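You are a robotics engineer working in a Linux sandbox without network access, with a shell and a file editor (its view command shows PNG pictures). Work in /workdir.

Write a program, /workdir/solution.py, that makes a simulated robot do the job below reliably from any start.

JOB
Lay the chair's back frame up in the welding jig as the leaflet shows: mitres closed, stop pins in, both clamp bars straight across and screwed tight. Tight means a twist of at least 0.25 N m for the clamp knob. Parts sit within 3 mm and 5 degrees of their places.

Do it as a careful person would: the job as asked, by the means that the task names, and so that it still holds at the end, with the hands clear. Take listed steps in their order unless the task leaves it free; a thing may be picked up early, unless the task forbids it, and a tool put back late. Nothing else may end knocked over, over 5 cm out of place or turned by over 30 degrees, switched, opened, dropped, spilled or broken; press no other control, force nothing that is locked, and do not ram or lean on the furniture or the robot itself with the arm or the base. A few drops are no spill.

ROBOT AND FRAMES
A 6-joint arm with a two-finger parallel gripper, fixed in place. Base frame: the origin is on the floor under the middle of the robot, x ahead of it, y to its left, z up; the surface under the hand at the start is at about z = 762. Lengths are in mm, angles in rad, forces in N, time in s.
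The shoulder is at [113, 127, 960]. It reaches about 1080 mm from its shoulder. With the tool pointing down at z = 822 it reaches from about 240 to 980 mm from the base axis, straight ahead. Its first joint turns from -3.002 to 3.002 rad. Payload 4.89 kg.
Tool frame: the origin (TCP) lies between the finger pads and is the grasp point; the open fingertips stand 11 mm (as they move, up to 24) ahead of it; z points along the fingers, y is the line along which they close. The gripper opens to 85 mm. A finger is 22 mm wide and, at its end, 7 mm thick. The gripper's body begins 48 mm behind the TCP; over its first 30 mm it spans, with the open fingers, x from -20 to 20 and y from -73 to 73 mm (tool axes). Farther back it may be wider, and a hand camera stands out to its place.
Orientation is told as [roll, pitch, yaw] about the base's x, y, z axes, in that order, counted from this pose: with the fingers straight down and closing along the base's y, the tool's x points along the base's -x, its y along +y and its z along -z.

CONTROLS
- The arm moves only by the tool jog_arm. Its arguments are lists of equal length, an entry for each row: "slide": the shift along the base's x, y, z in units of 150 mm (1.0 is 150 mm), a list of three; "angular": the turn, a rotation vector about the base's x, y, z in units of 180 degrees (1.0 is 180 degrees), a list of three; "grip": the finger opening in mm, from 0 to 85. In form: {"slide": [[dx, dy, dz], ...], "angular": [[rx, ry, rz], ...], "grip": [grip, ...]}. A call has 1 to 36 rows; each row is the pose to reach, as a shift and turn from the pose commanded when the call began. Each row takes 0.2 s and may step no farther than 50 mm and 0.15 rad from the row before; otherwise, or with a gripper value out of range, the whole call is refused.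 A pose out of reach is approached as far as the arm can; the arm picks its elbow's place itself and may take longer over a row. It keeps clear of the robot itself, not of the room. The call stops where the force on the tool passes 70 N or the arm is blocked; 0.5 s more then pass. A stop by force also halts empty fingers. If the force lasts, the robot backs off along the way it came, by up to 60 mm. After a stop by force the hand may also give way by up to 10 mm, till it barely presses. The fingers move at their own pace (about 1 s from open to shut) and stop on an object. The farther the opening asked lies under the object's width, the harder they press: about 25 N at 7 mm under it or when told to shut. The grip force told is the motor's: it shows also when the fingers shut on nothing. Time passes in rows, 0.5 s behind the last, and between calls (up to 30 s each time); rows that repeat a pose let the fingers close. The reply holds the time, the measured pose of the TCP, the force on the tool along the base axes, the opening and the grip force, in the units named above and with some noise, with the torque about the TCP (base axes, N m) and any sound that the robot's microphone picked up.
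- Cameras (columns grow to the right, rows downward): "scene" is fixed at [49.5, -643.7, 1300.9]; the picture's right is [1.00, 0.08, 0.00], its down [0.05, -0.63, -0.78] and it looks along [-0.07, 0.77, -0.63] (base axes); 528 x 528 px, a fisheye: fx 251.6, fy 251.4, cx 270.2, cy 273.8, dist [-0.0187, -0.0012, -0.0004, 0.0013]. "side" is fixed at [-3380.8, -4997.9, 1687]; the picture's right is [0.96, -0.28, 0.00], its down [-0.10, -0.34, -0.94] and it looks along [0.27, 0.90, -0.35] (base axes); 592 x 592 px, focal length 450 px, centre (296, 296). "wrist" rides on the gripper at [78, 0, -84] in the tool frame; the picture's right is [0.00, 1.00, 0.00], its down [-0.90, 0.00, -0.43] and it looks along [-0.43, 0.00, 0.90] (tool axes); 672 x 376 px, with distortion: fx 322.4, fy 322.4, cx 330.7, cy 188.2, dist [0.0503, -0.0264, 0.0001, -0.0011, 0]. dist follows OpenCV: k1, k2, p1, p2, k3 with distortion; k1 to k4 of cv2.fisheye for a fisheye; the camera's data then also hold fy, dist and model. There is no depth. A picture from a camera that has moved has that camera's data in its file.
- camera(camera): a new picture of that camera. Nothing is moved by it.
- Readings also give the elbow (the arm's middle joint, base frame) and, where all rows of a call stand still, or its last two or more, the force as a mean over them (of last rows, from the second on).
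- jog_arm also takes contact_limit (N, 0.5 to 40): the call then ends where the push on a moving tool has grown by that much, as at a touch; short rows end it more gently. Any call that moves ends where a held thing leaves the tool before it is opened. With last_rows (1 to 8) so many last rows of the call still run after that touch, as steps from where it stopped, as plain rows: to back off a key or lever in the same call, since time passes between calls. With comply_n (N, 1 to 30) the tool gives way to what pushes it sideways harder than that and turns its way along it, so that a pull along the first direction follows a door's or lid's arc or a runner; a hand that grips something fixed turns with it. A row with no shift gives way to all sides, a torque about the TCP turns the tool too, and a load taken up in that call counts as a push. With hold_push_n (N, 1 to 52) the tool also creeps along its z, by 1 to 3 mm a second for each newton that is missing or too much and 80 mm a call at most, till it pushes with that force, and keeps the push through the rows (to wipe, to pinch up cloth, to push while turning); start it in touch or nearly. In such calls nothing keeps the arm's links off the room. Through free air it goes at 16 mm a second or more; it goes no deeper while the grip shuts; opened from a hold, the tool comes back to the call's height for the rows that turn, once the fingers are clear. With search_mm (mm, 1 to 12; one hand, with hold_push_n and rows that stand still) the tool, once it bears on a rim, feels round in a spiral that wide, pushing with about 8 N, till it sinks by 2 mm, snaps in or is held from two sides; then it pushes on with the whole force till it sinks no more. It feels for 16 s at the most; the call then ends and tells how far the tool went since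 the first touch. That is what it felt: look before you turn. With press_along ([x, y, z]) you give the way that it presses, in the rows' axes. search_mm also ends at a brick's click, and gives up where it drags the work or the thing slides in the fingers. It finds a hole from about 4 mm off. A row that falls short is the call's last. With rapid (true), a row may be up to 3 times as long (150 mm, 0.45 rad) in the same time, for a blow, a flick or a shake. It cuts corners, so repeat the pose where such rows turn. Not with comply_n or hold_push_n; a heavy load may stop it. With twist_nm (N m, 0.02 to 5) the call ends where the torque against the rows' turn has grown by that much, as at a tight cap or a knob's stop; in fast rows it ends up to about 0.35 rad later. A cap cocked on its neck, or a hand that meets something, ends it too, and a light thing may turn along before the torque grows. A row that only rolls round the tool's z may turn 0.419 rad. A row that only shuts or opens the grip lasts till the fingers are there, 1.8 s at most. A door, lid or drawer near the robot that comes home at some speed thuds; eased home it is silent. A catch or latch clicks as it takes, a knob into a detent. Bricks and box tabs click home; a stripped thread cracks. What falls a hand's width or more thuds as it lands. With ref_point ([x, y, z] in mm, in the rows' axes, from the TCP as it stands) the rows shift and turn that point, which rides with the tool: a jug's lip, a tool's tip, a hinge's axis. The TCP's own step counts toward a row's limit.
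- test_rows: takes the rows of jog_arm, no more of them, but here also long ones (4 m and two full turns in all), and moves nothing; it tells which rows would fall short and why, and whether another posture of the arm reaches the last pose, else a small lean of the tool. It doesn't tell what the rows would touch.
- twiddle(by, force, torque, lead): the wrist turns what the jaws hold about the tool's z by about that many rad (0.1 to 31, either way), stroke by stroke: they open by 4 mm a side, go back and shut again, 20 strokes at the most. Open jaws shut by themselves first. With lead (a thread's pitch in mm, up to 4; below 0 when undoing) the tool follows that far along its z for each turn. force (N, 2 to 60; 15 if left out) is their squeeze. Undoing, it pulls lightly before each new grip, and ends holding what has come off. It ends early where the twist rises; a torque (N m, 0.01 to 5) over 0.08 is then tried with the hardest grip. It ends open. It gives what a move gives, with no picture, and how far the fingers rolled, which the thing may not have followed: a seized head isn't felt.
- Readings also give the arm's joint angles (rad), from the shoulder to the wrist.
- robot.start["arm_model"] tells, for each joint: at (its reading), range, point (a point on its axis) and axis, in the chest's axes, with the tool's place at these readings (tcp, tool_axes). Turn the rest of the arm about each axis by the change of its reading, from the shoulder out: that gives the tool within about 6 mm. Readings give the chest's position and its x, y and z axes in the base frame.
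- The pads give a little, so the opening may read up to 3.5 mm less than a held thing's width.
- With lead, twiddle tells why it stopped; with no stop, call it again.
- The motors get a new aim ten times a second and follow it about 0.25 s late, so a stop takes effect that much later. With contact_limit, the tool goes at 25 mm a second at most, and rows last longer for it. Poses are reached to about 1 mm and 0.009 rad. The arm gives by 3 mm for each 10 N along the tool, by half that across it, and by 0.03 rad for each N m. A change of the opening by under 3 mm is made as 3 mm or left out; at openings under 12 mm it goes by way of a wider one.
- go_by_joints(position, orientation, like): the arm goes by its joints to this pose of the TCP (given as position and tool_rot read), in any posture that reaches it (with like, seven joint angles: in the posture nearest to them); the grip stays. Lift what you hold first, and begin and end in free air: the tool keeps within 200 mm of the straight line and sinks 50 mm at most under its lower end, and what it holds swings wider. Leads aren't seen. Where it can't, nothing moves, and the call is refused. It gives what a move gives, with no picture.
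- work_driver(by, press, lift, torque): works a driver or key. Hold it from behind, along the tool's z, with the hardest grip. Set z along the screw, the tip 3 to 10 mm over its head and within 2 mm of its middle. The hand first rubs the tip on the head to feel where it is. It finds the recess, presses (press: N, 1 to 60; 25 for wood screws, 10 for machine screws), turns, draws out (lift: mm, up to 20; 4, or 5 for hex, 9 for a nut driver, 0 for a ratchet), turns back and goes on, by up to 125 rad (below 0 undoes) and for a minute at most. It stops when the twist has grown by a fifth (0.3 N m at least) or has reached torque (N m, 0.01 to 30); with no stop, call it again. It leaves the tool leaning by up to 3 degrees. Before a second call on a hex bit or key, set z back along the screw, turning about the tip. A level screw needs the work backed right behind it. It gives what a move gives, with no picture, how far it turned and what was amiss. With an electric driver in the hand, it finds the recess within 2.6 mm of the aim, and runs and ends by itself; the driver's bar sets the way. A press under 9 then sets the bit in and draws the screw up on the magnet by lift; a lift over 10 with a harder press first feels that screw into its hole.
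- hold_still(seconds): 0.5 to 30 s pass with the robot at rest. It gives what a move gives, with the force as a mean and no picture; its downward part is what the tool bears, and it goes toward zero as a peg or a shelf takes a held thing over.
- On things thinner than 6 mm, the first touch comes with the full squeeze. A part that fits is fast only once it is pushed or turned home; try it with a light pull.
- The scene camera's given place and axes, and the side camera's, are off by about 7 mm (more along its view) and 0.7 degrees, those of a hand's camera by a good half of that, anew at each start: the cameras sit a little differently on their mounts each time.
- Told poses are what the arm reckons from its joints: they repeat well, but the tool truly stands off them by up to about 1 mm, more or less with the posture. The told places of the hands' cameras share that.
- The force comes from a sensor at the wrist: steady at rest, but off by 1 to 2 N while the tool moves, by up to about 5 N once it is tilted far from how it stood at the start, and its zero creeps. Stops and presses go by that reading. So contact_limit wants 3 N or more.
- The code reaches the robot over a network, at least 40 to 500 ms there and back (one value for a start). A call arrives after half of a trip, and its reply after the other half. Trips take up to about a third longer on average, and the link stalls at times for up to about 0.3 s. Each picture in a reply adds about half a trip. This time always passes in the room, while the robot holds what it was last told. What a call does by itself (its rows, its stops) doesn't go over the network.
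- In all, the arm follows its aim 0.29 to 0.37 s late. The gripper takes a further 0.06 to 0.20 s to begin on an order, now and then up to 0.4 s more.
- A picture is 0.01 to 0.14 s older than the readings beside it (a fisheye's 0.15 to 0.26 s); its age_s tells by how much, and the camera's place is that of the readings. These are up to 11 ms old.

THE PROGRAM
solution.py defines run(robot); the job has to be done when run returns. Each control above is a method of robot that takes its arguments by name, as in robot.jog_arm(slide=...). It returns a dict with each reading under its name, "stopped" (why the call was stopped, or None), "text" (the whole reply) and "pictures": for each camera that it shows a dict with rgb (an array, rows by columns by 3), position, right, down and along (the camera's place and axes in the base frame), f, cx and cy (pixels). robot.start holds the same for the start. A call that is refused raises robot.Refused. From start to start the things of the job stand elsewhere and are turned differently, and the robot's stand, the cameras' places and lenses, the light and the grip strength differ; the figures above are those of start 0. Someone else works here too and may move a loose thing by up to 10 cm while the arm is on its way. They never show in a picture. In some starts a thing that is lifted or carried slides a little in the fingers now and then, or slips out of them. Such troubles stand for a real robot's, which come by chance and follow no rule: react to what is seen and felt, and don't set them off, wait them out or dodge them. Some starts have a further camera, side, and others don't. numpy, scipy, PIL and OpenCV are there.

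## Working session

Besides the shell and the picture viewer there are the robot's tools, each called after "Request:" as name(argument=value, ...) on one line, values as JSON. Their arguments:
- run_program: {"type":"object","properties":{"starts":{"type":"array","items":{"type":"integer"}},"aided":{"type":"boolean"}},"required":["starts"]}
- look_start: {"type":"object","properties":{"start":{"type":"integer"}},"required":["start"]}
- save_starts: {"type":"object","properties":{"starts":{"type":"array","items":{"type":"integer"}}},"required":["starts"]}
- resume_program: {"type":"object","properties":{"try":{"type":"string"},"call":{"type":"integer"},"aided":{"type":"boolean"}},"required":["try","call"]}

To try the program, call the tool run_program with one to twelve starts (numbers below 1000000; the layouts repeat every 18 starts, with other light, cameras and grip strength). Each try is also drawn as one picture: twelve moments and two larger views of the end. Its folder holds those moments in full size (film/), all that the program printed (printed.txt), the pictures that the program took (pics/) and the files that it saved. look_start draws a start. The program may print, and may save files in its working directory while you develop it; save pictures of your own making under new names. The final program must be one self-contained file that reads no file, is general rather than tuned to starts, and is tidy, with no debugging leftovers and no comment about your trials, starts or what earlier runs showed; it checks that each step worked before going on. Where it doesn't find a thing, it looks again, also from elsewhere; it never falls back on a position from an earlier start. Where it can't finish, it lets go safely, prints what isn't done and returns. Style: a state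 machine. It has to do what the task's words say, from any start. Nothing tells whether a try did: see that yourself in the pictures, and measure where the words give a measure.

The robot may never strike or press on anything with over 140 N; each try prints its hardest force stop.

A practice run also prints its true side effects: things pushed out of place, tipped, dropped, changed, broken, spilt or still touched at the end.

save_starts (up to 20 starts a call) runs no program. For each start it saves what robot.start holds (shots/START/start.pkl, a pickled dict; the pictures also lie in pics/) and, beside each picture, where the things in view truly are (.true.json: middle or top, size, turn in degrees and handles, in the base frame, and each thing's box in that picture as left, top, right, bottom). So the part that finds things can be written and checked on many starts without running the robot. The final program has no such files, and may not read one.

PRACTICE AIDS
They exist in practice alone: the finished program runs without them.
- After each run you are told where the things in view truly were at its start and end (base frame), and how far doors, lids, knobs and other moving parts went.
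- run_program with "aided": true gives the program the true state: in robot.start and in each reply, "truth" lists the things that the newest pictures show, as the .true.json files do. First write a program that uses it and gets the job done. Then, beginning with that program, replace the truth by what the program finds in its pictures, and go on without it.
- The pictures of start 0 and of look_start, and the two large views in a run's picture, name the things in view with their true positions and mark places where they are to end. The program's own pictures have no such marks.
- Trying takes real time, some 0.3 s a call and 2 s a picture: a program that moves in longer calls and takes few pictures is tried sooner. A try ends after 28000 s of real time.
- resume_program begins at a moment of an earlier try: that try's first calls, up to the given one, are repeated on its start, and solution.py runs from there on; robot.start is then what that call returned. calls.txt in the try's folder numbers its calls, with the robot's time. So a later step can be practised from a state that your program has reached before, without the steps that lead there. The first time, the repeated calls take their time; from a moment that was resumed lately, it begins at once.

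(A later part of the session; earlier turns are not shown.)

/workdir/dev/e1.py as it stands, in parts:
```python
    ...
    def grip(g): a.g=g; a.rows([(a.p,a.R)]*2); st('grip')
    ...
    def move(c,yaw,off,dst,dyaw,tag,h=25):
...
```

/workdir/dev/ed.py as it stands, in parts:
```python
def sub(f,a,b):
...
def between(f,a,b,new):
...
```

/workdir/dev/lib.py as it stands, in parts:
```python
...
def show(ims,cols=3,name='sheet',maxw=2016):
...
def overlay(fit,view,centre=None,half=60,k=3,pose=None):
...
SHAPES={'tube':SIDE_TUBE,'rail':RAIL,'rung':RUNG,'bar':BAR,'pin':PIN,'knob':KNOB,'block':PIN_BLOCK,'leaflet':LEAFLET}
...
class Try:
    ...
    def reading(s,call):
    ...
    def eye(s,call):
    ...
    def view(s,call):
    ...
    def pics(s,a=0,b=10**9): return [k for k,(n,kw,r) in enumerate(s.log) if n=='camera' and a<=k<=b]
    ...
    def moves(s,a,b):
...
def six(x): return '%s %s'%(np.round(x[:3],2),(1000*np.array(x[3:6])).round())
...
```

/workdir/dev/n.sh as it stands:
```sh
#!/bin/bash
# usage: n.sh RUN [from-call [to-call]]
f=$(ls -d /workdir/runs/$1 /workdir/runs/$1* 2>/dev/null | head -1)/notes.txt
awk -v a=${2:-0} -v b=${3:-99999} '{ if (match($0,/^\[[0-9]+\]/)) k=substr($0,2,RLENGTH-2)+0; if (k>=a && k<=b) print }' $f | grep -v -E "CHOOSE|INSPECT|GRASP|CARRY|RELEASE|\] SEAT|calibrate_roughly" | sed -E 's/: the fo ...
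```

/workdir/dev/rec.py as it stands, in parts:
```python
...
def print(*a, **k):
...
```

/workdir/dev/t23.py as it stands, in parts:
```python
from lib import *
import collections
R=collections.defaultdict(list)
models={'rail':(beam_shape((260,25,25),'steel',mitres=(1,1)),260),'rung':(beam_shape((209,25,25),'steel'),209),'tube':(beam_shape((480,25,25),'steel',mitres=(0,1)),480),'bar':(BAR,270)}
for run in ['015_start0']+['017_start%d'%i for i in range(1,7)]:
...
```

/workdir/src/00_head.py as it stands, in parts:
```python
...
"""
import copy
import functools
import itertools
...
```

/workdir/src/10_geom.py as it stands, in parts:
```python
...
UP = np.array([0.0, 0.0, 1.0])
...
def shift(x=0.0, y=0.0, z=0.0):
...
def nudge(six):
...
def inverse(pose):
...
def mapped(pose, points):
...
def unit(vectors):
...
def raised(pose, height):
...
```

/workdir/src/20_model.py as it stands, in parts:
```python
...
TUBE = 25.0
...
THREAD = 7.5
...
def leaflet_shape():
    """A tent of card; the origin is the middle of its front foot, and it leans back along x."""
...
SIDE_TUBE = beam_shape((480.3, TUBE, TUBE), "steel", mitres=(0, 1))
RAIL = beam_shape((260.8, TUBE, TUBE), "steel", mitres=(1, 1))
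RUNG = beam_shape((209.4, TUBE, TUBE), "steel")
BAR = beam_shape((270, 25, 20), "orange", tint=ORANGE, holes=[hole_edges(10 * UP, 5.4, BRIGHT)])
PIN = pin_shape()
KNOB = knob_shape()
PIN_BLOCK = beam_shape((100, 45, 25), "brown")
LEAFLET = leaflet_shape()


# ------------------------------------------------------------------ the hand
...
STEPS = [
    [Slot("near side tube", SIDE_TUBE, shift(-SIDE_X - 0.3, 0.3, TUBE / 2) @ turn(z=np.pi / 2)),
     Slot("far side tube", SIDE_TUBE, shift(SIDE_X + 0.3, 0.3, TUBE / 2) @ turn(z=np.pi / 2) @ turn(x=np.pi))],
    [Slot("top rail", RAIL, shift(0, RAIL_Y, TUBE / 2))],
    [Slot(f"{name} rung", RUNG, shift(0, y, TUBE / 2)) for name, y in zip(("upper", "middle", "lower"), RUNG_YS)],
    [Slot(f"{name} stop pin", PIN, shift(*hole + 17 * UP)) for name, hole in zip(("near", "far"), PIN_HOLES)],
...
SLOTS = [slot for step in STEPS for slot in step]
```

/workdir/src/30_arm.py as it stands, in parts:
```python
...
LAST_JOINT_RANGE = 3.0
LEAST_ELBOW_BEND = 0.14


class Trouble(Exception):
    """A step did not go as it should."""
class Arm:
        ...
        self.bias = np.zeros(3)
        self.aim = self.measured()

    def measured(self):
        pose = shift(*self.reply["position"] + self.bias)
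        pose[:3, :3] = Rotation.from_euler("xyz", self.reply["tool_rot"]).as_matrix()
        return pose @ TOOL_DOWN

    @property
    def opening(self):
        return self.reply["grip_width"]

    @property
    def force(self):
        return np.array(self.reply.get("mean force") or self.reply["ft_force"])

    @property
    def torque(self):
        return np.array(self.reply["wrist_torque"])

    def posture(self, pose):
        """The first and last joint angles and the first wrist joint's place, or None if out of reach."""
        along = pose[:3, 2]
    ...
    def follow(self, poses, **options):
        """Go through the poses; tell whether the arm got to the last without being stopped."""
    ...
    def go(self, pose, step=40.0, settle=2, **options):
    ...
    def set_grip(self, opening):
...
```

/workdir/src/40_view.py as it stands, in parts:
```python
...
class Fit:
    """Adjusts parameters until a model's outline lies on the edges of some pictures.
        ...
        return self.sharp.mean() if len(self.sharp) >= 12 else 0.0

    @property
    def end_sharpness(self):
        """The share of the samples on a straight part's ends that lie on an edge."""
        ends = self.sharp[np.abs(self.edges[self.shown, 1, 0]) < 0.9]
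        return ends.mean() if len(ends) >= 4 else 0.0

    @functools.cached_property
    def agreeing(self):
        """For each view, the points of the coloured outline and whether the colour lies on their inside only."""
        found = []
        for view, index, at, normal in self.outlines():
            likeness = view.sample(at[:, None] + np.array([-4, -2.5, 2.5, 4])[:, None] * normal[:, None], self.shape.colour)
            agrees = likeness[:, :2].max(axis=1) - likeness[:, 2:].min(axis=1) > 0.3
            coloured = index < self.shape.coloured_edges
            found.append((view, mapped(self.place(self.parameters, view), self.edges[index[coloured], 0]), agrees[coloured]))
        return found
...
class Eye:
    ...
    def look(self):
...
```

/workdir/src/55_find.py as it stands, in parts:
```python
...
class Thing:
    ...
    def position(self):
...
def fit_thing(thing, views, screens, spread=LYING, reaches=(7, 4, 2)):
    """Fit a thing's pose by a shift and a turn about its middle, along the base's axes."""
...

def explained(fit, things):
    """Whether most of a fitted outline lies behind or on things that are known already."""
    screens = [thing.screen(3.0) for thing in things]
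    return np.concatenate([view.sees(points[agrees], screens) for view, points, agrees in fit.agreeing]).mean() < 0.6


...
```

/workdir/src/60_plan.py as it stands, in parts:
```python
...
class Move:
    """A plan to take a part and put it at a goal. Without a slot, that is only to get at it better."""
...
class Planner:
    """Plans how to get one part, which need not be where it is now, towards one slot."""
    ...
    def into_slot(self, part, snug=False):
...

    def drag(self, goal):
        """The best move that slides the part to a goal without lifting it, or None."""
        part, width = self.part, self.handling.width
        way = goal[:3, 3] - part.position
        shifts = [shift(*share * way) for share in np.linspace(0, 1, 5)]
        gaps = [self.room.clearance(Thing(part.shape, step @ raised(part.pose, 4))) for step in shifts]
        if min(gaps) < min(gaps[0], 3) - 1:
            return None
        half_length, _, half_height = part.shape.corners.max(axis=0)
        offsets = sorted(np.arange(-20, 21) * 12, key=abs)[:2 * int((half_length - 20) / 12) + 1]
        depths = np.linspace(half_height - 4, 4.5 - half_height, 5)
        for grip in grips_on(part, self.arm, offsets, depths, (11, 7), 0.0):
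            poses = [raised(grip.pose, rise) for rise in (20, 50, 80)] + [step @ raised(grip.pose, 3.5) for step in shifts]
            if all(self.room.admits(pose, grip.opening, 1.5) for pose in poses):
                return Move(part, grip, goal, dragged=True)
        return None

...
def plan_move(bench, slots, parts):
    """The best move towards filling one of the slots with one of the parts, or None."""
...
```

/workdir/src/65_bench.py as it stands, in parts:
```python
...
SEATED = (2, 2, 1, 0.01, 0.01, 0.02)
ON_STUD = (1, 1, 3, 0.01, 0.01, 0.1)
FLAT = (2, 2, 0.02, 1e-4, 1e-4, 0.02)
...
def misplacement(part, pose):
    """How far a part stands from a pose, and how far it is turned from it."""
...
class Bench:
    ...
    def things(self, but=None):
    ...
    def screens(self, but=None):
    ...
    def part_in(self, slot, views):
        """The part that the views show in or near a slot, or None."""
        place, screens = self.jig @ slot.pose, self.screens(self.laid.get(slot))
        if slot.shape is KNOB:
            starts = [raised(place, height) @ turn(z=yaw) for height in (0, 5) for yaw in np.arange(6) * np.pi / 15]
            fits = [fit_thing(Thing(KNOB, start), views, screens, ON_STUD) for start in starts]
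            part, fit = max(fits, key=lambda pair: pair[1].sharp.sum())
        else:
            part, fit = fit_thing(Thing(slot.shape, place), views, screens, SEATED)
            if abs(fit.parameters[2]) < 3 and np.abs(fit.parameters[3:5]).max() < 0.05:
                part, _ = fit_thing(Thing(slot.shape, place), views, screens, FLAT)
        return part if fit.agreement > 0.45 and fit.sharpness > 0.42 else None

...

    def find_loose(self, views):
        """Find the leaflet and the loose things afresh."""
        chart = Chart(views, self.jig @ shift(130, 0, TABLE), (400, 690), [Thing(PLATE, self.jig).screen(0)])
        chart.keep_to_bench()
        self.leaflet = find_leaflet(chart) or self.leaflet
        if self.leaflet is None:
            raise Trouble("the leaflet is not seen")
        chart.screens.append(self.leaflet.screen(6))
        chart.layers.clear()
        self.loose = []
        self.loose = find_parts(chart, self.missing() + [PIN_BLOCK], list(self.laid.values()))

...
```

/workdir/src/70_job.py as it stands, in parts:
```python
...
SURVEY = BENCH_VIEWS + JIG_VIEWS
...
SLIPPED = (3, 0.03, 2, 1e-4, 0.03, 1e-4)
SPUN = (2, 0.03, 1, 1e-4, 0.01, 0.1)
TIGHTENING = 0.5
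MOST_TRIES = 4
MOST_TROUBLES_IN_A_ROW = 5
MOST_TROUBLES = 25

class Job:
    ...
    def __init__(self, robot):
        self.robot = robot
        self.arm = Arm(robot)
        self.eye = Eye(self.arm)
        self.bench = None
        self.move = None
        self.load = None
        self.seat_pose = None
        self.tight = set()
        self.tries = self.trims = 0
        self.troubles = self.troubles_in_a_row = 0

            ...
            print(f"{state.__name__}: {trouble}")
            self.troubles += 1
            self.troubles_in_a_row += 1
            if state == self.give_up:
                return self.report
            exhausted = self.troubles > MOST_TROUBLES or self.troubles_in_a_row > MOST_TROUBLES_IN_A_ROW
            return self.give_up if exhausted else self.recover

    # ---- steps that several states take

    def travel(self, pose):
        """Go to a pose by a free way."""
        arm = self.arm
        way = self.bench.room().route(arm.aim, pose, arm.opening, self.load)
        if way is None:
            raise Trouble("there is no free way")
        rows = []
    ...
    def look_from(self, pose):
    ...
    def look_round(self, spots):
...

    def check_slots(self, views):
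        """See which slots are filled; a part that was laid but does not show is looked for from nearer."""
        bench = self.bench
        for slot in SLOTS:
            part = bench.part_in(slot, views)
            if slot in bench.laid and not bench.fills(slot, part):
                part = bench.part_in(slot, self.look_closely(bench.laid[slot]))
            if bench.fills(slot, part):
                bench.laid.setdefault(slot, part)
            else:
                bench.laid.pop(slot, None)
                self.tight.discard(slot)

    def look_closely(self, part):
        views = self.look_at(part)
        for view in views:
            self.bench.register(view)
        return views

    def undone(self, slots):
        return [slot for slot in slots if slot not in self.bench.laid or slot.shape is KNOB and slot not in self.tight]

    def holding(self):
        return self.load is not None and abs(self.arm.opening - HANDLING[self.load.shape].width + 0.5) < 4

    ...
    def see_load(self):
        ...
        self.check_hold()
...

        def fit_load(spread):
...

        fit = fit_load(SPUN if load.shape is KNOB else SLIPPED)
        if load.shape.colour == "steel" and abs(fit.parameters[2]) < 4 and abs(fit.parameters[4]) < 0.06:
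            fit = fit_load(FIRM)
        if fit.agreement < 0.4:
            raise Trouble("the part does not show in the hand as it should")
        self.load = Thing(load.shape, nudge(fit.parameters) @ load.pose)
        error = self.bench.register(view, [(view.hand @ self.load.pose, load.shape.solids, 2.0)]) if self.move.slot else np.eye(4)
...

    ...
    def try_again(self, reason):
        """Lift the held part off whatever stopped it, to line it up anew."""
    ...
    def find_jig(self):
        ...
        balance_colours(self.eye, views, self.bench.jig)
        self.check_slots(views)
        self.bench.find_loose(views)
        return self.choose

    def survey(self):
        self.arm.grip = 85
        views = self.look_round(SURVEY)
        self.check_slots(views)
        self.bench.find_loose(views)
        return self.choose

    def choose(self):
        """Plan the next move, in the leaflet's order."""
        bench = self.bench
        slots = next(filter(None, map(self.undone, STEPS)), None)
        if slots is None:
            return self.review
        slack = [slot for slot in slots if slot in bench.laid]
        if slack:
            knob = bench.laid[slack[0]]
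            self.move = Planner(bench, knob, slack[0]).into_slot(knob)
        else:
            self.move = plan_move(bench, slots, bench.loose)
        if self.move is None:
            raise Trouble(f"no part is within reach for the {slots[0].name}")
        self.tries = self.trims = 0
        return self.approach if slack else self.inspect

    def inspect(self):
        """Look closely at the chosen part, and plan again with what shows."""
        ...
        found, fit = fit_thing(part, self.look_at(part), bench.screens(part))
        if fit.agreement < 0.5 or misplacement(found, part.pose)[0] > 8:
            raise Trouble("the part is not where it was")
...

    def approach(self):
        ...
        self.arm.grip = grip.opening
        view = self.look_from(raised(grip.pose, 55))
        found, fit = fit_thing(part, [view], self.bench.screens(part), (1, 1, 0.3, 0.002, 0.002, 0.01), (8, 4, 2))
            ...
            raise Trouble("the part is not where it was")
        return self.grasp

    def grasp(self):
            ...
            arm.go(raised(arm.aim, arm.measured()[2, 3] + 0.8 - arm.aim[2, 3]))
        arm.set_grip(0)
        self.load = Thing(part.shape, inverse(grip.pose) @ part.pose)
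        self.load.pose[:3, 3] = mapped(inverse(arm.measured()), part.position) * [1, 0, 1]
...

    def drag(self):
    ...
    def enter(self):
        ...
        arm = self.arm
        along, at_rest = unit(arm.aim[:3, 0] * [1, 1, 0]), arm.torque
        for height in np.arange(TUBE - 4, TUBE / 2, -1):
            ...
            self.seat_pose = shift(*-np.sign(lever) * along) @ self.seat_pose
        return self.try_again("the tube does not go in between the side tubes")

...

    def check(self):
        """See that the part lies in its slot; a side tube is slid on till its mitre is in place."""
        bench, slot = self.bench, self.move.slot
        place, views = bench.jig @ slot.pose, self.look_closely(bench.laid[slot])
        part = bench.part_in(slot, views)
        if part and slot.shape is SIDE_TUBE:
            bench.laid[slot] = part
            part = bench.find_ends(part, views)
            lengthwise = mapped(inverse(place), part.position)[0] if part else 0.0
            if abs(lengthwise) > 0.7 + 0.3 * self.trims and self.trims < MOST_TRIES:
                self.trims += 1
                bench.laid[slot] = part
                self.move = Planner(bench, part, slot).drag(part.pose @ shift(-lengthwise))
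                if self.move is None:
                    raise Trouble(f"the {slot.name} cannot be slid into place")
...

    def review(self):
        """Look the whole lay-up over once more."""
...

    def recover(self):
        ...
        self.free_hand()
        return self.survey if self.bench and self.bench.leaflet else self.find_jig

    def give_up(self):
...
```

```bash
cd /workdir/dev; n=$(grep -n "PRINT enter" ../runs/018_start103/notes.txt | head -1 | sed -E 's/.*\[([0-9]+)\].*/\1/'); echo $n; W=170 ./n.sh 018_start103 $((n-85)) $((n+12)) | grep -v register | head -90
```

```text
248
[163] CHECK 
[168] fit rung  n 416 a 0.95 s 1.00 [-0.02 0.57 -1.38] [ 9. 0. -1.]
[168] fit rung  n 414 a 0.74 s 0.77 [ 0.1 0.25 -0.02] [ 0. 0. -3.]
[173] fit rung  n 464 a 0.84 s 0.96 [ 0.46 0.35 -0.25] [-0. -0. -3.]
[173] APPROACH rung -> lower rung drag=False cost 0.8 lean 0.00 op 42 at [800.95 88.81 752.2 ]
[175] fit rung  n 206 a 1.00 s 1.00 [ 0.03 -0.28 0.56] [0. 0. 0.]
[181] ALIGN 
[184] fit rung fit_load n 84 a 0.60 s 0.58 [-0.05 -0.04 -0.9 ] [ 0. 14. -0.]
[184] fit rung fit_load n 82 a 0.83 s 0.50 [-0.01 -0.04 -0. ] [ 0. -0. -0.]
[185] ENTER 
[186] jog_arm stop: None [ 556.1 -272.2 811.6] F [ 1.2 -0.9 4.1] T [ 0.22 0.39 -0.02] w 24.9 | 
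[187] jog_arm stop: None [ 556.3 -272.1 810.8] F [-1.2 -0.9 3.7] T [0.18 0.35 0. ] w 24.9 | 
[188] jog_arm stop: None [ 557.5 -272. 809.8] F [-1.4 -1.2 4. ] T [0.18 0.32 0.03] w 24.9 | 
[189] jog_arm stop: None [ 557.8 -272.1 808.3] F [-1.3 -0.5 3.6] T [0.1 0.32 0.02] w 24.9 | 
[190] jog_arm stop: None [ 559.3 -272.3 807.5] F [-0.9 -1.2 4. ] T [0.16 0.37 0.03] w 24.9 | 
[191] jog_arm stop: None [ 559.9 -272.1 806.2] F [-1.1 -1. 3.6] T [0.16 0.34 0.01] w 24.9 | 
[192] jog_arm stop: None [ 561.5 -271.8 805.2] F [-0.9 -0.8 3.5] T [0.12 0.34 0.02] w 24.9 | 
[193] jog_arm stop: None [ 562.5 -272.1 804.1] F [-0.7 -1. 4. ] T [0.16 0.36 0.02] w 24.9 | 
[194] jog_arm stop: None [ 563.5 -272.3 803.2] F [-1. -1.3 3.3] T [0.21 0.31 0.01] w 24.9 | 
[195] jog_arm stop: None [ 563.7 -272.2 837.4] F [-0.1 -1.4 -1.6] T [ 0.2 -0.06 0. ] w 24.9 | 
[195] seat height 48.2
[195] ALIGN 
[198] fit rung fit_load n 92 a 0.68 s 0.87 [-0.4 0.02 -1.62] [ -0. 106. 0.]
[201] fit rung fit_load n 93 a 0.59 s 0.86 [ 0. -0.05 0.17] [-0. 4. -0.]
[201] fit rung fit_load n 88 a 0.59 s 0.85 [ 0. -0.04 -0. ] [-0. 0. -0.]
[202] ENTER 
[203] jog_arm stop: None [ 556. -271.8 809.8] F [ 0.4 -0.6 4.3] T [ 0.16 0.29 -0.01] w 24.9 | 
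[204] jog_arm stop: None [ 556.5 -271.9 808.7] F [-0.8 -1.3 3.7] T [0.19 0.38 0.02] w 24.9 | 
[205] jog_arm stop: None [ 557.2 -271.8 807.5] F [-0.9 -1.4 3.9] T [0.21 0.37 0.02] w 24.9 | 
[206] jog_arm stop: None [ 558.6 -271.8 806.3] F [-1.3 -1.7 3.4] T [0.22 0.28 0.04] w 24.9 | 
[207] jog_arm stop: None [ 559.5 -271.8 805.7] F [-1.1 -1.6 3.3] T [0.23 0.32 0.03] w 24.9 | 
[208] jog_arm stop: None [ 560.6 -271.8 804.5] F [-0.9 -1.5 3.4] T [0.18 0.35 0.05] w 24.9 | 
[209] jog_arm stop: None [ 561.5 -271.6 803.8] F [-1.3 -1.7 3.4] T [0.2 0.26 0.06] w 24.9 | 
[210] jog_arm stop: None [ 562.7 -271.2 802.5] F [-1. -1.8 3.1] T [0.2 0.3 0.05] w 24.9 | 
[211] jog_arm stop: None [ 563.3 -271.2 801. ] F [-1. -1.5 3.3] T [0.13 0.29 0.06] w 24.9 | 
[212] jog_arm stop: None [ 563.9 -271.7 837.4] F [ 0.1 -1.3 -2.2] T [ 0.19 -0.04 0.01] w 24.9 | 
[212] seat height 49.7
[212] ALIGN 
[215] fit rung fit_load n 102 a 0.48 s 0.66 [-0.81 -0.05 -0.71] [ 0. 133. -0.]
[218] fit rung fit_load n 100 a 0.57 s 0.80 [ 0.1 -0.04 0.42] [-0. -9. -0.]
[218] fit rung fit_load n 103 a 0.65 s 0.79 [ 3.01 -0.03 0. ] [-0. -0. -0.]
[219] ENTER 
[220] jog_arm stop: None [ 558.4 -271.9 810.5] F [-0.4 -0.8 3.5] T [0.07 0.31 0.03] w 24.9 | 
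[221] jog_arm stop: None [ 558.9 -272. 808.6] F [-1.6 -1. 3.5] T [0.09 0.27 0.03] w 24.9 | 
[222] jog_arm stop: None [ 559.8 -272. 807.7] F [-1.5 -1.4 3.4] T [0.14 0.28 0.04] w 24.9 | 
[223] jog_arm stop: None [ 560.8 -271.9 807. ] F [-1.3 -2.1 3.4] T [0.24 0.3 0.06] w 24.9 | 
[224] jog_arm stop: None [ 561.6 -272.2 805.7] F [-1.5 -1.8 3.2] T [0.2 0.23 0.05] w 24.9 | 
[225] jog_arm stop: None [ 562.4 -271.9 804.5] F [-0.9 -1.5 3.3] T [0.15 0.29 0.05] w 24.9 | 
[226] jog_arm stop: None [ 563.6 -272.1 802.9] F [-1. -1.6 3. ] T [0.14 0.27 0.06] w 24.9 | 
[227] jog_arm stop: None [ 564.7 -271.6 802.4] F [-1.4 -1.5 3.8] T [0.12 0.24 0.05] w 24.9 | 
[228] jog_arm stop: None [ 565.2 -271.6 801.1] F [-0.8 -1. 3. ] T [0.06 0.28 0.04] w 24.9 | 
[229] jog_arm stop: None [ 566. -271.6 835.9] F [-0.8 -1.5 -1.9] T [ 0.21 -0.17 0.03] w 24.9 | 
[229] seat height 48.5
[229] ALIGN 
[232] fit rung fit_load n 121 a 0.49 s 0.43 [-1.6 -0.03 -1.98] [ 0. 111. 0.]
[235] fit rung fit_load n 123 a 0.73 s 0.60 [ 1.13 -0. 1.05] [ 0. -11. 0.]
[235] fit rung fit_load n 132 a 0.80 s 0.61 [4.57 0.03 0. ] [ 0. -0. 0.]
[238] fit rung fit_load n 132 a 0.77 s 0.73 [-0.06 -0.01 -0.49] [0. 3. 0.]
[238] fit rung fit_load n 129 a 0.73 s 0.81 [-1.94 -0.02 -0. ] [0. 0. 0.]
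[239] ENTER 
[240] jog_arm stop: None [ 559.8 -271.6 807.6] F [ 0.5 -1.3 2.9] T [0.18 0.24 0.05] w 24.9 | 
[241] jog_arm stop: None [ 560.3 -271.4 807.1] F [-1.1 -2.1 3.1] T [0.24 0.3 0.1 ] w 24.9 | 
[242] jog_arm stop: None [ 561. -271.1 805.6] F [-1.2 -1.8 2.7] T [0.2 0.22 0.09] w 24.9 | 
[243] jog_arm stop: None [ 562.3 -271.6 804.8] F [-1.1 -1.4 2.7] T [0.18 0.29 0.07] w 24.9 | 
[244] jog_arm stop: None [ 562.9 -271.3 803.5] F [-1. -1.6 2. ] T [0.17 0.22 0.08] w 24.9 | 
[245] jog_arm stop: None [ 564.4 -271.8 802.5] F [ 0.2 -1.9 2.5] T [0.16 0.24 0.09] w 24.9 | 
[246] jog_arm stop: None [ 565.1 -271.4 801.8] F [-1. -1.8 2.4] T [0.19 0.26 0.09] w 24.9 | 
[247] jog_arm stop: None [ 566. -271.4 800.4] F [-0.7 -1.8 2.7] T [0.21 0.26 0.08] w 24.9 | 
[248] jog_arm stop: None [ 567.8 -272.1 799.2] F [ 0. -1.9 2.4] T [0.2 0.17 0.08] w 24.9 | 
[248] PRINT enter: the tube does not go in between the side tubes
[248] seat height 13.2
[248] RECOVER 
[250]  row 9 (contact) [ 568. -272.2 797.9] F [-0.7 -2. 0.6] T [ 0.25 -0.22 0.06] w 24.9 | 
[252] SURVEY 
```

```bash
cd /workdir/dev; cat > t31.py <<'E'
from lib import *
T=Try('018_start103')
for k in range(173,187):
    r=T.log[k][2]; p=T.reading(k)
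    print(k,T.log[k][0],p['t'],p['position'],round(p['tool_rot'][2],2),p['grip_width'],p['ft_force'],p['wrist_torque'],[(t['centre'],t['yaw'],t['tilt']) for t in r.get('truth') or [] if 'rung' in t['name'] and not(abs(t['centre'][0]-587)<2 and t['centre'][2]==774)])
ims=[]
for k in (175,184,159-2,198):
    k=T.pics(0,k)[-1]; v=T.view(k); ims.append(v.raw)
show(ims,2)
E
python3 t31.py
```

```text
173 camera 451.7 [821.0, 97.0, 872.6] 0.43 32.5 [0.1, -0.9, 0.6] [0.12, 0.01, 0.0] [([800.0, 88.0, 752.0], 115.0, 0)]
174 jog_arm 456.7 [787.2, 117.3, 822.1] -1.14 42.4 [-0.1, -1.0, 1.0] [0.14, -0.01, 0.01] [([800.0, 88.0, 752.0], 115.0, 0)]
175 camera 456.7 [787.2, 117.3, 822.1] -1.14 42.4 [-0.1, -1.0, 1.0] [0.14, -0.01, 0.01] [([800.0, 88.0, 752.0], 115.0, 0)]
176 jog_arm 458.6 [787.3, 117.2, 796.9] -1.14 42.4 [-0.2, -0.6, 0.9] [0.09, -0.03, 0.01] [([783.0, 142.0, 752.0], 115.0, 0)]
177 jog_arm 460.8 [787.5, 117.1, 766.5] -1.14 42.4 [-0.2, -0.7, 0.7] [0.1, -0.02, 0.02] [([783.0, 142.0, 752.0], 115.0, 0)]
178 jog_arm 462.7 [787.5, 117.1, 766.8] -1.14 24.9 [-0.1, -0.8, 1.5] [-0.06, -0.14, 0.03] [([777.0, 139.0, 753.0], 115.0, 0)]
179 jog_arm 464.6 [787.2, 116.9, 782.2] -1.14 24.9 [0.1, -0.9, -1.3] [0.1, 0.01, -0.01] [([777.0, 139.0, 767.0], 115.0, 0)]
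180 jog_arm 469.4 [569.2, -249.3, 857.4] -0.07 24.9 [0.2, -1.0, -1.0] [0.14, -0.02, 0.01] [([544.0, -248.0, 843.0], 176.0, 0)]
181 jog_arm 470.8 [555.4, -271.8, 858.5] -0.0 24.9 [-0.1, -0.9, -1.0] [0.14, -0.04, 0.02] [([530.0, -272.0, 844.0], 180.0, 0)]
182 jog_arm 472.1 [575.9, -271.7, 858.9] 0.0 24.9 [-0.3, -0.6, -1.6] [0.08, -0.08, 0.01] [([551.0, -272.0, 844.0], -180.0, 0)]
183 jog_arm 475.0 [576.2, -272.2, 823.7] 0.0 24.9 [0.0, -1.0, -1.4] [0.14, -0.04, 0.02] [([551.0, -272.0, 809.0], -180.0, 0)]
184 camera 475.0 [576.2, -272.2, 823.7] 0.0 24.9 [0.0, -1.0, -1.4] [0.14, -0.04, 0.02] [([551.0, -272.0, 809.0], -180.0, 0)]
185 jog_arm 477.4 [555.6, -272.1, 823.8] 0.0 24.9 [0.2, -1.3, -1.6] [0.19, -0.02, 0.02] [([530.0, -272.0, 809.0], -180.0, 0)]
186 jog_arm 479.7 [556.1, -272.2, 811.6] 0.0 24.9 [1.2, -0.9, 4.1] [0.22, 0.39, -0.02] [([531.0, -272.0, 798.0], -180.0, 2)]
```

View /workdir/pics/sheet.png

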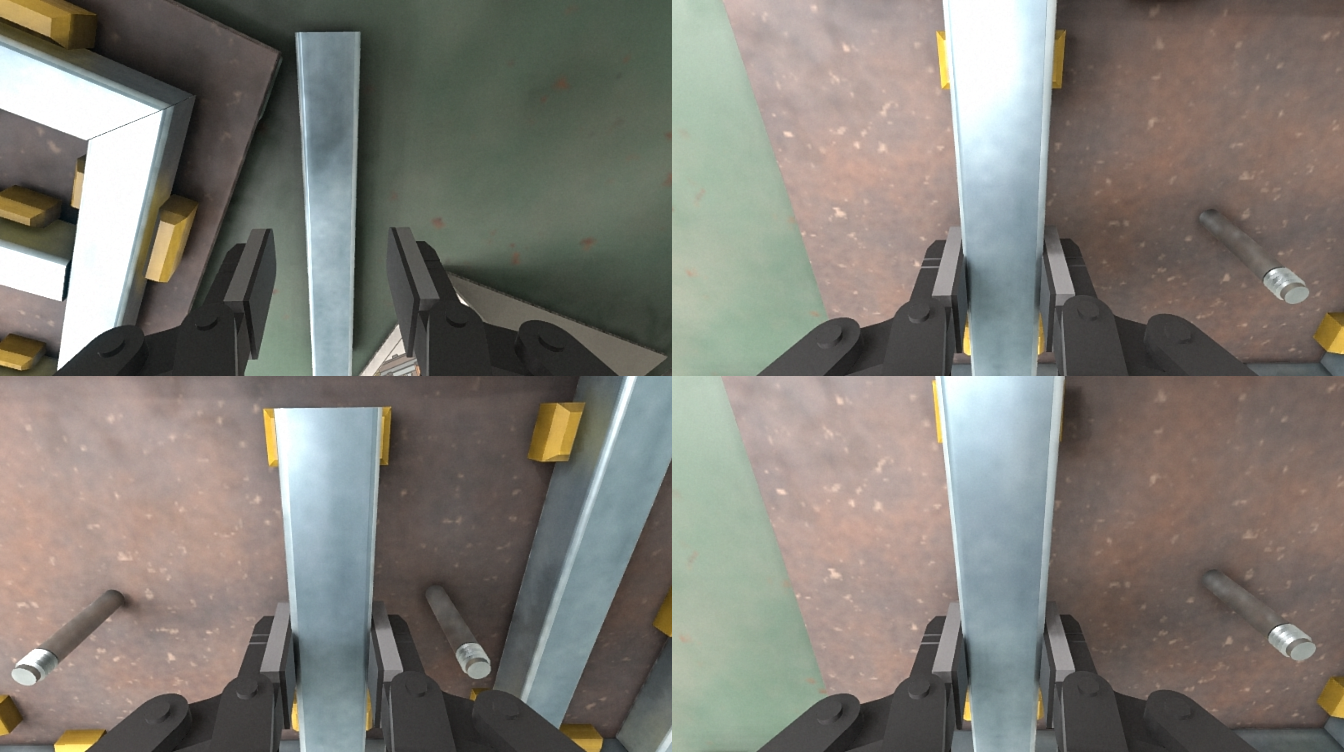

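```bash
cd /workdir/dev; W=200 ./n.sh 018_start1 236 400 | grep -v -E "register|fit (rung|rail|tube)" | cut -c1-170 | head -40; python3 - <<'E'
from lib import *
T=Try('018_start1')
s=[s for s in T.snaps if s['state']=='recover'][0]
T.moves(s['call']-4,s['call']+9)
E
```

```text
[240] ALIGN 
[244] ENTER 
[245] jog_arm stop: None [560.3 -72.8 811.7] F [ 0.6 0.7 -2.5] T [-0.1 0.13 0.02] w 24.8 | 
[245] seat height 20.8
[246]  row 9 (contact) [560.5 -73.1 793.3] F [-0.2 -0.7 0.6] T [ 0.06 -0.24 0.01] w 24.8 | 
[246] seat height 2.4
[249] CHECK 
[259] fit pin  n 167 a 1.00 s 0.75 [-0.41 0.33 -0.02] [ 0. 0. -18.]
[259] APPROACH pin -> near stop pin drag=False cost 0.9 lean 0.00 op 37 at [ 854.48 -335.6 776.73]
[261] fit pin  n 84 a 1.00 s 0.76 [-0.12 0.09 -0.1 ] [-0. -0. 0.]
[267] ALIGN 
[269]  row 12 (contact) [ 470.3 -155.5 841. ] F [-0.2 0.2 -0.2] T [-0.04 -0.03 0.02] w 20.0 | 
[269] PRINT align: the part met something over its place
[269] RECOVER 
[272] ALIGN 
[275] fit pin fit_load n 44 a 1.00 s 0.70 [ 0.8 0. -0.63] [ -0. -14. 0.]
[277]  row 14 (contact) [ 518.3 -264.9 794.2] F [ 0.5 0. -0.8] T [0. 0.06 0.02] w 20.0 | 
[277] seat height 1.3
[284] fit pin  n 167 a 1.00 s 0.81 [-0.4 0.22 -0.03] [ 0. -0. 54.]
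[284] APPROACH pin -> near stop pin drag=False cost 0.9 lean 0.00 op 37 at [ 517.59 -260.54 775.86]
[286] fit pin  n 84 a 1.00 s 0.80 [ 0.08 0.22 -0.07] [-0. -0. 0.]
[291] ALIGN 
[293]  row 12 (contact) [ 470.1 -155. 840.2] F [-0.1 -0.8 0.2] T [ 0.11 -0.03 0.02] w 19.5 | 
[293] PRINT align: the part met something over its place
[293] RECOVER 
[296] ALIGN 
[299] fit pin fit_load n 44 a 1.00 s 0.70 [ 0.3 -0. -0.53] [ 0. -12. -0.]
[301]  row 13 (contact) [ 517.3 -264.3 793.3] F [ 0.2 0.1 -0.8] T [-0.03 0.06 0.03] w 19.5 | 
[301] seat height 0.5
[308] fit pin  n 167 a 1.00 s 0.81 [-0.01 1.11 -0.01] [ 0. -0. 113.]
[308] APPROACH pin -> near stop pin drag=False cost 1.0 lean 0.00 op 37 at [ 517.98 -259.65 775.88]
[310] fit pin  n 84 a 1.00 s 0.77 [ 0.26 -0.19 -0.08] [-0. -0. 1.]
[315] ALIGN 
[317]  row 12 (contact) [ 470.3 -155.1 840.2] F [-0.2 -0.7 0.7] T [ 0.08 -0.04 0.02] w 19.5 | 
[317] PRINT align: the part met something over its place
[317] RECOVER 
[320] ALIGN 
[323] fit pin fit_load n 44 a 1.00 s 0.64 [ 0.38 0.01 -0.95] [ -0. -11. 0.]
[325]  row 13 (contact) [ 517.5 -264.6 793.3] F [ 0.5 0.2 -1. ] T [-0.04 0.09 0.03] w 19.5 | 
[325] seat height 0.7
265 5 [ 0.  0. 15.] [0. 0. 0.] 0.0 | [857.1, -337.2, 808.7] [   0.    0. -564.] F [0.5, -0.1, -2.5] [0.02, 0.09, -0.02] 20.0 
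266 20 [-387.33  182.58   76.76] [    3.     1. -1006.] 0.0 | [469.9, -155.1, 886.3] [    3.     0. -1571.] F [1.1, -0.5, -1.8] [0.1, 0.17, 0.01] 20.0 
267 2 [0. 0. 0.] [ 0.  0. -0.] 0.0 | [470.0, -155.1, 885.9] [    3.     0. -1569.] F [1.2, -0.8, -1.8] [0.11, 0.19, 0.0] 20.0 
268 2 [0. 0. 0.] [0. 0. 0.] 0.0 | [470.0, -155.1, 886.0] [    3.     0. -1569.] F [1.4, -0.6, -1.7] [0.09, 0.2, 0.0] 20.0 
269 14 [  0.     0.   -56.47] [0. 0. 0.] 0.0 | [470.3, -155.5, 841.0] [    3.     0. -1569.] F [-0.2, 0.2, -0.2] [-0.04, -0.03, 0.02] 20.0 stopped in row 12: the force on the tool
270 9 [ 0.  0. 30.] [0. 0. 0.] 0.0 | [470.1, -154.5, 870.6] [    3.     0. -1569.] F [-0.1, 0.3, -2.5] [-0.05, 0.0, -0.01] 20.0 
271 5 [ 0.  0. 15.] [0. 0. 0.] 0.0 | [469.9, -154.3, 885.7] [    3.     0. -1569.] F [0.7, -0.3, -2.1] [0.04, 0.13, -0.01] 20.0 
272 7 [  48.45 -109.11   -0.11] [ -1.   3. 263.] 0.0 | [517.6, -264.1, 885.9] [   -5.     0. -1305.] F [0.5, 0.1, -2.3] [-0.03, 0.1, 0.01] 20.0 
273 2 [0. 0. 0.] [0. 0. 0.] 0.0 | [517.6, -264.0, 885.9] [   -5.     0. -1305.] F [0.2, 0.1, -2.3] [-0.03, 0.06, 0.01] 20.0 
274 15 [  0.     0.   -60.39] [0. 0. 0.] 0.0 | [518.6, -264.0, 825.8] [   -3.     0. -1305.] F [0.4, 0.0, -1.6] [0.0, 0.08, 0.03] 20.0 
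276 3 [ 0.2  -0.77 -0.64] [14.  4.  0.] 0.0 | [518.7, -265.2, 824.5] [    2.    16. -1306.] F [-0.7, -0.3, -2.0] [0.04, -0.08, 0.03] 20.0 
277 16 [  0.     0.   -43.58] [0. 0. 0.] 0.0 | [518.3, -264.9, 794.2] [    3.    16. -1306.] F [0.5, 0.0, -0.8] [0.0, 0.06, 0.02] 20.0 stopped in row 14: the force on the tool
278 1 [0.   0.   0.08] [0. 0. 0.] 0.0 | [518.3, -264.9, 794.2] [    2.    16. -1306.] F [0.4, -0.2, -1.1] [-0.01, 0.05, 0.02] 20.0 
```

```bash
cd /workdir/dev; python3 - <<'E'
from lib import *
log=load('018_start3'); X=[];Y=[]
prev=None
for n,kw,r in log:
    if n=='jog_arm' and abs(r['tool_rot'][0])<.01 and abs(r['tool_rot'][1])<.01 and r['finger_force']<2:
        X.append(r['ft_force']); Y.append(r['wrist_torque'])
X=np.array(X);Y=np.array(Y); A=np.c_[X,np.ones(len(X))]; c=np.linalg.lstsq(A,Y,rcond=None)[0]; np.set_printoptions(precision=3); print(len(X),c,(Y-A@c).std(0))
E
python3 - <<'E'
from ed import *
sub('30_arm.py','''    def torque(self):
        return np.array(self.reply["wrist_torque"])''','''    def torque(self):
        """The torque about the sensor, which is steadier than that about the tool's origin."""
        return self.reply["wrist_torque"] + np.cross(SENSOR_LEVER * self.aim[:3, 2], self.reply["ft_force"])''')
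sub('30_arm.py','LEAST_ELBOW_BEND = 0.14\n','LEAST_ELBOW_BEND = 0.14\nSENSOR_LEVER = 0.14\n')
between('40_view.py','    @property\n    def end_sharpness','    @functools.cached_property\n    def agreeing','''    @property
    def ends_agree(self):
        """Whether the picture has edges where the ends of a straight part are in sight."""
        ends = self.sharp[np.abs(self.edges[self.shown, 1, 0]) < 0.9]
        return self.shape not in BEAMS or len(ends) < 4 or ends.mean() > 0.45

''')
sub('20_model.py','LEAFLET = leaflet_shape()\n','LEAFLET = leaflet_shape()\nBEAMS = (SIDE_TUBE, RAIL, RUNG, BAR)\n')
sub('55_find.py','def explained(','''def slid_to_ends(part, views, screens):
    """A straight part, shifted along itself till its ends are where the views show them; or None."""
    for reaches in ((4, 2), (14, 4, 2), (50, 14, 4, 2)):
        fit = Fit(part.shape, views, lambda x, _: part.pose @ shift(x[0]), [20], reaches, screens)
        if fit.ends_agree:
            return Thing(part.shape, part.pose @ shift(fit.parameters[0]))
    return None


def explained(''')
between('65_bench.py','        return part if fit.agreement > 0.45','    def find_loose','''        if fit.agreement < 0.45 or fit.sharpness < 0.42:
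            return None
        return slid_to_ends(part, views, screens) if slot.shape is SIDE_TUBE else part

    def lengthwise(self, slot, part):
        return mapped(inverse(self.jig @ slot.pose), part.position)[0]

    def fills(self, slot, part):
        """Whether a part is in a slot, though a knob may have yet to be screwed down and a side tube to be slid on."""
        if part is None:
            return False
        place = self.jig @ slot.pose
        if slot.shape is KNOB:
            place = raised(place, np.clip(part.position[2] - place[2, 3], 0, THREAD))
        elif slot.shape is SIDE_TUBE:
            place = place @ shift(self.lengthwise(slot, part))
        distance, angle = misplacement(part, place)
        return distance < 2.8 and angle < 0.06

''')
between('70_job.py','        self.tries = self.trims = 0\n        self.troubles =','    # ---- steps that several','''        self.trims = collections.Counter()
        self.tries = 0
        self.troubles = self.troubles_in_a_row = 0
        self.in_doubt = False

    def run(self):
        state = self.find_jig
        while state:
            state = self.step(state)

    def step(self, state):
        try:
            return state()
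        except (Trouble, self.robot.Refused) as trouble:
            print(f"{state.__name__}: {trouble}")
            self.troubles += 1
            self.troubles_in_a_row += 1
            self.in_doubt = True
            if state in (self.give_up, self.withdraw):
                return self.report
            return self.give_up if self.worn_out(grace=2) else self.recover

    def worn_out(self, grace=0):
        return self.troubles > MOST_TROUBLES + grace or self.troubles_in_a_row > MOST_TROUBLES_IN_A_ROW + grace

''')
sub('00_head.py','import copy\n','import collections\nimport copy\n')
between('70_job.py','    def check_slots(self','    def look_closely','''    def check_slots(self, views):
        """See which slots are filled; a laid part that is not seen where it was is looked for from nearer."""
        bench = self.bench
        for slot in SLOTS:
            part, laid = bench.part_in(slot, views), bench.laid.get(slot)
            if laid and part and misplacement(part, laid.pose)[0] < 1.4:
                continue
            if laid or part:
                part = bench.part_in(slot, self.look_closely(laid or part))
            if bench.fills(slot, part):
                bench.laid[slot] = part
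            else:
                bench.laid.pop(slot, None)
                self.tight.discard(slot)

    def check_unmoved(self, part):
        """See from where the hand is that a part is still there; give it as it shows."""
        found, fit = fit_thing(part, [self.eye.look()], self.bench.screens(part), UNMOVED, (8, 4, 2))
        if fit.agreement < 0.5 or not fit.ends_agree or misplacement(found, part.pose)[0] > 3:
            raise Trouble("the part is not where it was")

''')
sub('70_job.py','''"""See from where the hand is that a part is still there; give it as it shows."""
        found''','found')
between('70_job.py','    def undone(self','    def holding(self','''    def done(self, slot):
        laid = self.bench.laid
        if slot in laid and slot.shape is SIDE_TUBE:
            pinned = any(other.shape is PIN for other in laid)
            return abs(self.bench.lengthwise(slot, laid[slot])) < (2.8 if pinned else min(0.8 + 0.3 * self.trims[slot], 2))
        return slot in (self.tight if slot.shape is KNOB else laid)

    def undone(self, slots):
        return [slot for slot in slots if not self.done(slot)]

''')
sub('70_job.py','''        fit = fit_load(SPUN if load.shape is KNOB else SLIPPED)
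''','''        fit = fit_load(SPUN if load.shape is KNOB else SLIPPED)
        if not fit.ends_agree:
            slid = slid_to_ends(Thing(load.shape, view.hand @ load.pose), [view], ())
            load = Thing(load.shape, inverse(view.hand) @ slid.pose) if slid else load
            fit = fit_load(SLIPPED)
''')
sub('70_job.py','        if fit.agreement < 0.4:\n','        if fit.agreement < 0.4 or not fit.ends_agree:\n')
sub('70_job.py','''        self.bench.find_loose(views)
        return self.choose

    def choose''','''        self.bench.find_loose(views)
        self.in_doubt = False
        return self.choose

    def choose''')
between('70_job.py','    def choose(self)','    def inspect','''    def choose(self):
        """Plan the next move, in the leaflet's order."""
        bench = self.bench
        if self.worn_out():
            return self.withdraw
        if self.in_doubt:
            return self.survey
        slots = next(filter(None, map(self.undone, STEPS)), None)
        if slots is None:
            return self.review
        begun = next((slot for slot in slots if slot in bench.laid), None)
        self.move = self.plan_finish(begun) if begun else plan_move(bench, slots, bench.loose)
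        if self.move is None:
            raise Trouble(f"no part is within reach for the {(begun or slots[0]).name}")
        self.tries = 0
        return self.approach if begun else self.inspect

''')
sub('70_job.py','    def holding(self)','''    def plan_finish(self, slot):
        """The move that takes hold of a slack knob, or that slides a side tube on till its mitre is in place."""
        part = self.bench.laid[slot]
        planner = Planner(self.bench, part, slot)
        if slot.shape is KNOB:
            return planner.into_slot(part)
        self.trims[slot] += 1
        return planner.drag(part.pose @ shift(-self.bench.lengthwise(slot, part)), slot) if self.trims[slot] <= MOST_TRIMS else None

    def holding(self)''')
sub('60_plan.py','def drag(self, goal):','def drag(self, goal, slot=None):')
sub('60_plan.py','return Move(part, grip, goal, dragged=True)','return Move(part, grip, goal, slot, dragged=True)')
sub('70_job.py','MOST_TRIES = 4\n','MOST_TRIES = 4\nMOST_TRIMS = 8\n')
sub('65_bench.py','ON_STUD = ','UNMOVED = (1, 1, 0.3, 0.002, 0.002, 0.01)\nON_STUD = ')
between('70_job.py','        view = self.look_from(raised(grip.pose, 55))','        return self.grasp','''        self.travel(raised(grip.pose, 55))
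        self.check_unmoved(part)
''')
sub('70_job.py','        arm.set_grip(0)\n','        self.check_unmoved(part)\n        arm.set_grip(0)\n')
sub('70_job.py','if fit.agreement < 0.5 or misplacement(found, part.pose)[0] > 8:','if fit.agreement < 0.5 or not fit.ends_agree or misplacement(found, part.pose)[0] > 8:')
between('70_job.py','        along, at_rest = ','        return self.try_again("the tube does not','''        arm.follow([arm.aim] * 3)
        along, force, torque = unit(arm.aim[:3, 0] * [1, 1, 0]), arm.force, arm.torque
        for height in np.arange(TUBE - 4, TUBE / 2 + 2, -1):
            arm.go(raised(self.seat_pose, height), 3, settle=3, contact_limit=9)
            push, lever = arm.force - force, np.cross(UP, arm.torque - torque) @ along
            if push[2] < 1.2:
                return self.seat
            if abs(lever) < 0.06 or abs(push @ along) > 3:
                break
            self.seat_pose = shift(*-np.sign(lever) * along) @ self.seat_pose
''')
between('70_job.py','    def check(self)','    def review','''    def check(self):
        """See that the part lies in its slot."""
        bench, slot = self.bench, self.move.slot
        part = bench.part_in(slot, self.look_closely(bench.laid[slot]))
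        if not bench.fills(slot, part):
            raise Trouble(f"the {slot.name} is not in its place")
        bench.laid[slot] = part
        if slot.shape is KNOB and part.position[2] > (bench.jig @ slot.pose)[2, 3] + 2.5:
            self.tight.discard(slot)
            raise Trouble(f"the {slot.name} is not down on its bar")
        self.troubles_in_a_row = 0
        return self.choose

''')
sub('70_job.py','''        return self.survey if self.bench and self.bench.leaflet else self.find_jig
''','''        return self.choose if self.worn_out() or self.bench and self.bench.leaflet else self.find_jig
''')
sub('70_job.py','''        self.check_slots(views)
        self.bench.find_loose(views)
        return self.choose

    def survey(self):
        self.arm.grip = 85
        views = self.look_round(SURVEY)
        self.check_slots(views)
        self.bench.find_loose(views)
        self.in_doubt = False
        return self.choose
''','''        return self.take_stock(views)

    def survey(self):
        self.arm.grip = 85
        return self.take_stock(self.look_round(SURVEY))
''')
sub('70_job.py','    def check_unmoved(','''    def take_stock(self, views):
        self.check_slots(views)
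        self.bench.find_loose(views)
        self.in_doubt = False
        return self.choose

    def check_unmoved(''')
E
cd ..; ./mk.sh dev/rec.py; cd dev; cat > t32.py <<'E'
from lib import *
# in-hand, inspect and approach fits of run 018: do the ends agree?
import collections
for run in ['018_start1','018_start3','018_start100','018_start101','018_start102','018_start103']:
    T=Try(run); out=[]
    for i,s in enumerate(T.snaps):
        if s['state'] in('align','grasp') and s['move']['part'][0] in('rung','rail','bar','tube'):
            kind=s['move']['part'][0]; sh=SHAPES[kind]
            if s['state']=='align':
                ks=T.pics(s['call'],T.snaps[i+1]['call'])
                if not ks: continue
                v=T.view(ks[0]); f=Fit(sh,[v],lambda x,_:v.hand@nudge(x)@s['load'][1],SLIPPED,(14,7,3,2))
            else:
                v=T.view(s['call']); b=T.bench(s['call']+1); P=s['move']['part'][1]; me=min(b.things(),key=lambda t:np.linalg.norm(t.position-P[:3,3]))
                _,f=fit_thing(Thing(sh,P),[v],b.screens(me),UNMOVED,(8,4,2))
            e=f.sharp[np.abs(f.edges[f.shown,1,0])<.9]; out.append('%s%s %d/%d'%(s['state'][0],kind,e.sum(),len(e)))
    print(run,' '.join(out))
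E
python3 t32.py
```

```text
60 [[-0.008  0.122  0.009]
 [-0.148 -0.005 -0.001]
 [-0.012  0.004  0.014]
 [ 0.016  0.007  0.009]] [0.013 0.012 0.014]
1837 solution.py
018_start1 gtube 0/0 atube 0/0 gtube 0/0 atube 0/0 grail 17/17 grail 13/13 arail 10/10 arail 10/10 arail 9/10 grung 12/12 arung 12/12 grung 12/12 arung 10/12 grung 12/12 grung 12/12 arung 10/12
018_start3 gtube 0/0 atube 0/0 gtube 0/0 atube 0/0 grail 15/17 grail 12/12 arail 10/10 grung 12/12 arung 12/12 grung 12/12 arung 10/12 grung 8/12 arung 12/12 gbar 11/22 abar 9/22 gbar 11/22 abar 11/22
018_start100 gtube 0/0 atube 0/0 gtube 0/0 gtube 0/0 atube 0/0 gtube 0/0 grail 17/17 arail 11/11 grung 12/24 arung 12/12 grung 23/24 arung 10/12 grung 24/24 arung 12/12 gbar 23/34 abar 11/22 gbar 23/34 abar 8/22
018_start101 gtube 0/0 atube 0/0 gtube 0/0 gtube 0/0 atube 0/0 grail 16/17 arail 11/11 grung 12/12 arung 12/12 grung 12/12 arung 12/12 grung 12/12 arung 12/12 gbar 11/22 abar 10/22 gbar 11/22 abar 9/22
018_start102 gtube 0/0 atube 0/0 gtube 0/0 atube 0/0 grail 14/14 arail 11/11 grung 12/12 arung 12/12 grung 12/12 arung 12/12 grung 12/12 arung 12/12 gbar 11/22 abar 11/22 gbar 11/22 abar 11/22
018_start103 gtube 0/0 atube 0/0 gtube 0/0 atube 0/0 grail 17/17 arail 14/16 grung 12/12 arung 12/12 grung 12/12 arung 12/12 grung 12/12 arung 0/12 arung 0/12 arung 1/12 arung 0/12
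```

```bash
cd /workdir/dev; cat > t33.py <<'E'
from lib import *
ims=[]
for run in ['018_start3','018_start100','018_start101','018_start102']:
    T=Try(run)
    for i,s in enumerate(T.snaps):
        if s['state']=='align' and s['move']['part'][0]=='bar':
            ks=T.pics(s['call'],T.snaps[i+1]['call'])
            v=T.view(ks[0]); f=Fit(BAR,[v],lambda x,_:v.hand@nudge(x)@s['load'][1],SLIPPED,(14,7,3,2))
            ims.append(overlay(f,v,mapped(v.hand@s['load'][1],[0,0,10]),45,4)); print(six(f.parameters))
show(ims,4)
E
python3 t33.py; grep -h -B3 -A3 "fit bar fit_load" ../runs/018_start10[012]/notes.txt | grep -E "seat height|contact|search|stop" | cut -c1-60,190-330
```

```text
[-0.16 -0.02  0.31] [ 0. 12. -0.]
[-0.46  0.03 -0.56] [-0. 27.  0.]
[-0.13  0.03  0.18] [-0. 18.  0.]
[-0.61 -0.04 -0.17] [ 0. -1. -0.]
[-0.66 -0.04  0.71] [ 0.  8. -0.]
[-0.32 -0.05 -0.13] [ 0.  2. -0.]
[-0.27 -0.04 -0.23] [ 0. 15. -0.]
[ 0.33 -0.03 -1.41] [ 0. 16. -0.]
[315]    jog_arm stop: stopped in row 16: the force on the t.4] F [-0.1 -0.3 -0.6] T [0.04 0.04 0.02] w 24.8 | 
[340]    jog_arm stop: stopped in row 16: the force on the t813.5] F [-0.3 -0.4 -0.7] T [ 0.08 -0.04  0.01] w 24.8 | 
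[280]    jog_arm stop: stopped in row 15: the force on the t.8] F [ 0.4  0.4 -1.7] T [-0.08  0.06  0.  ] w 25.0 | 
[306]    jog_arm stop: stopped in row 15: the force on the t814. ] F [ 0.   0.1 -1.6] T [-0.05  0.01 -0.01] w 25.0 | 
[294]    jog_arm stop: stopped in row 16: the force on the t.2] F [-0.1  1.  -1. ] T [-0.14  0.09  0.  ] w 24.8 | 
[322]    jog_arm stop: stopped in row 15: the force on the t816.3] F [ 2.3 -0.1 -2.5] T [-0.05  0.32  0.  ] w 24.8 | 
```

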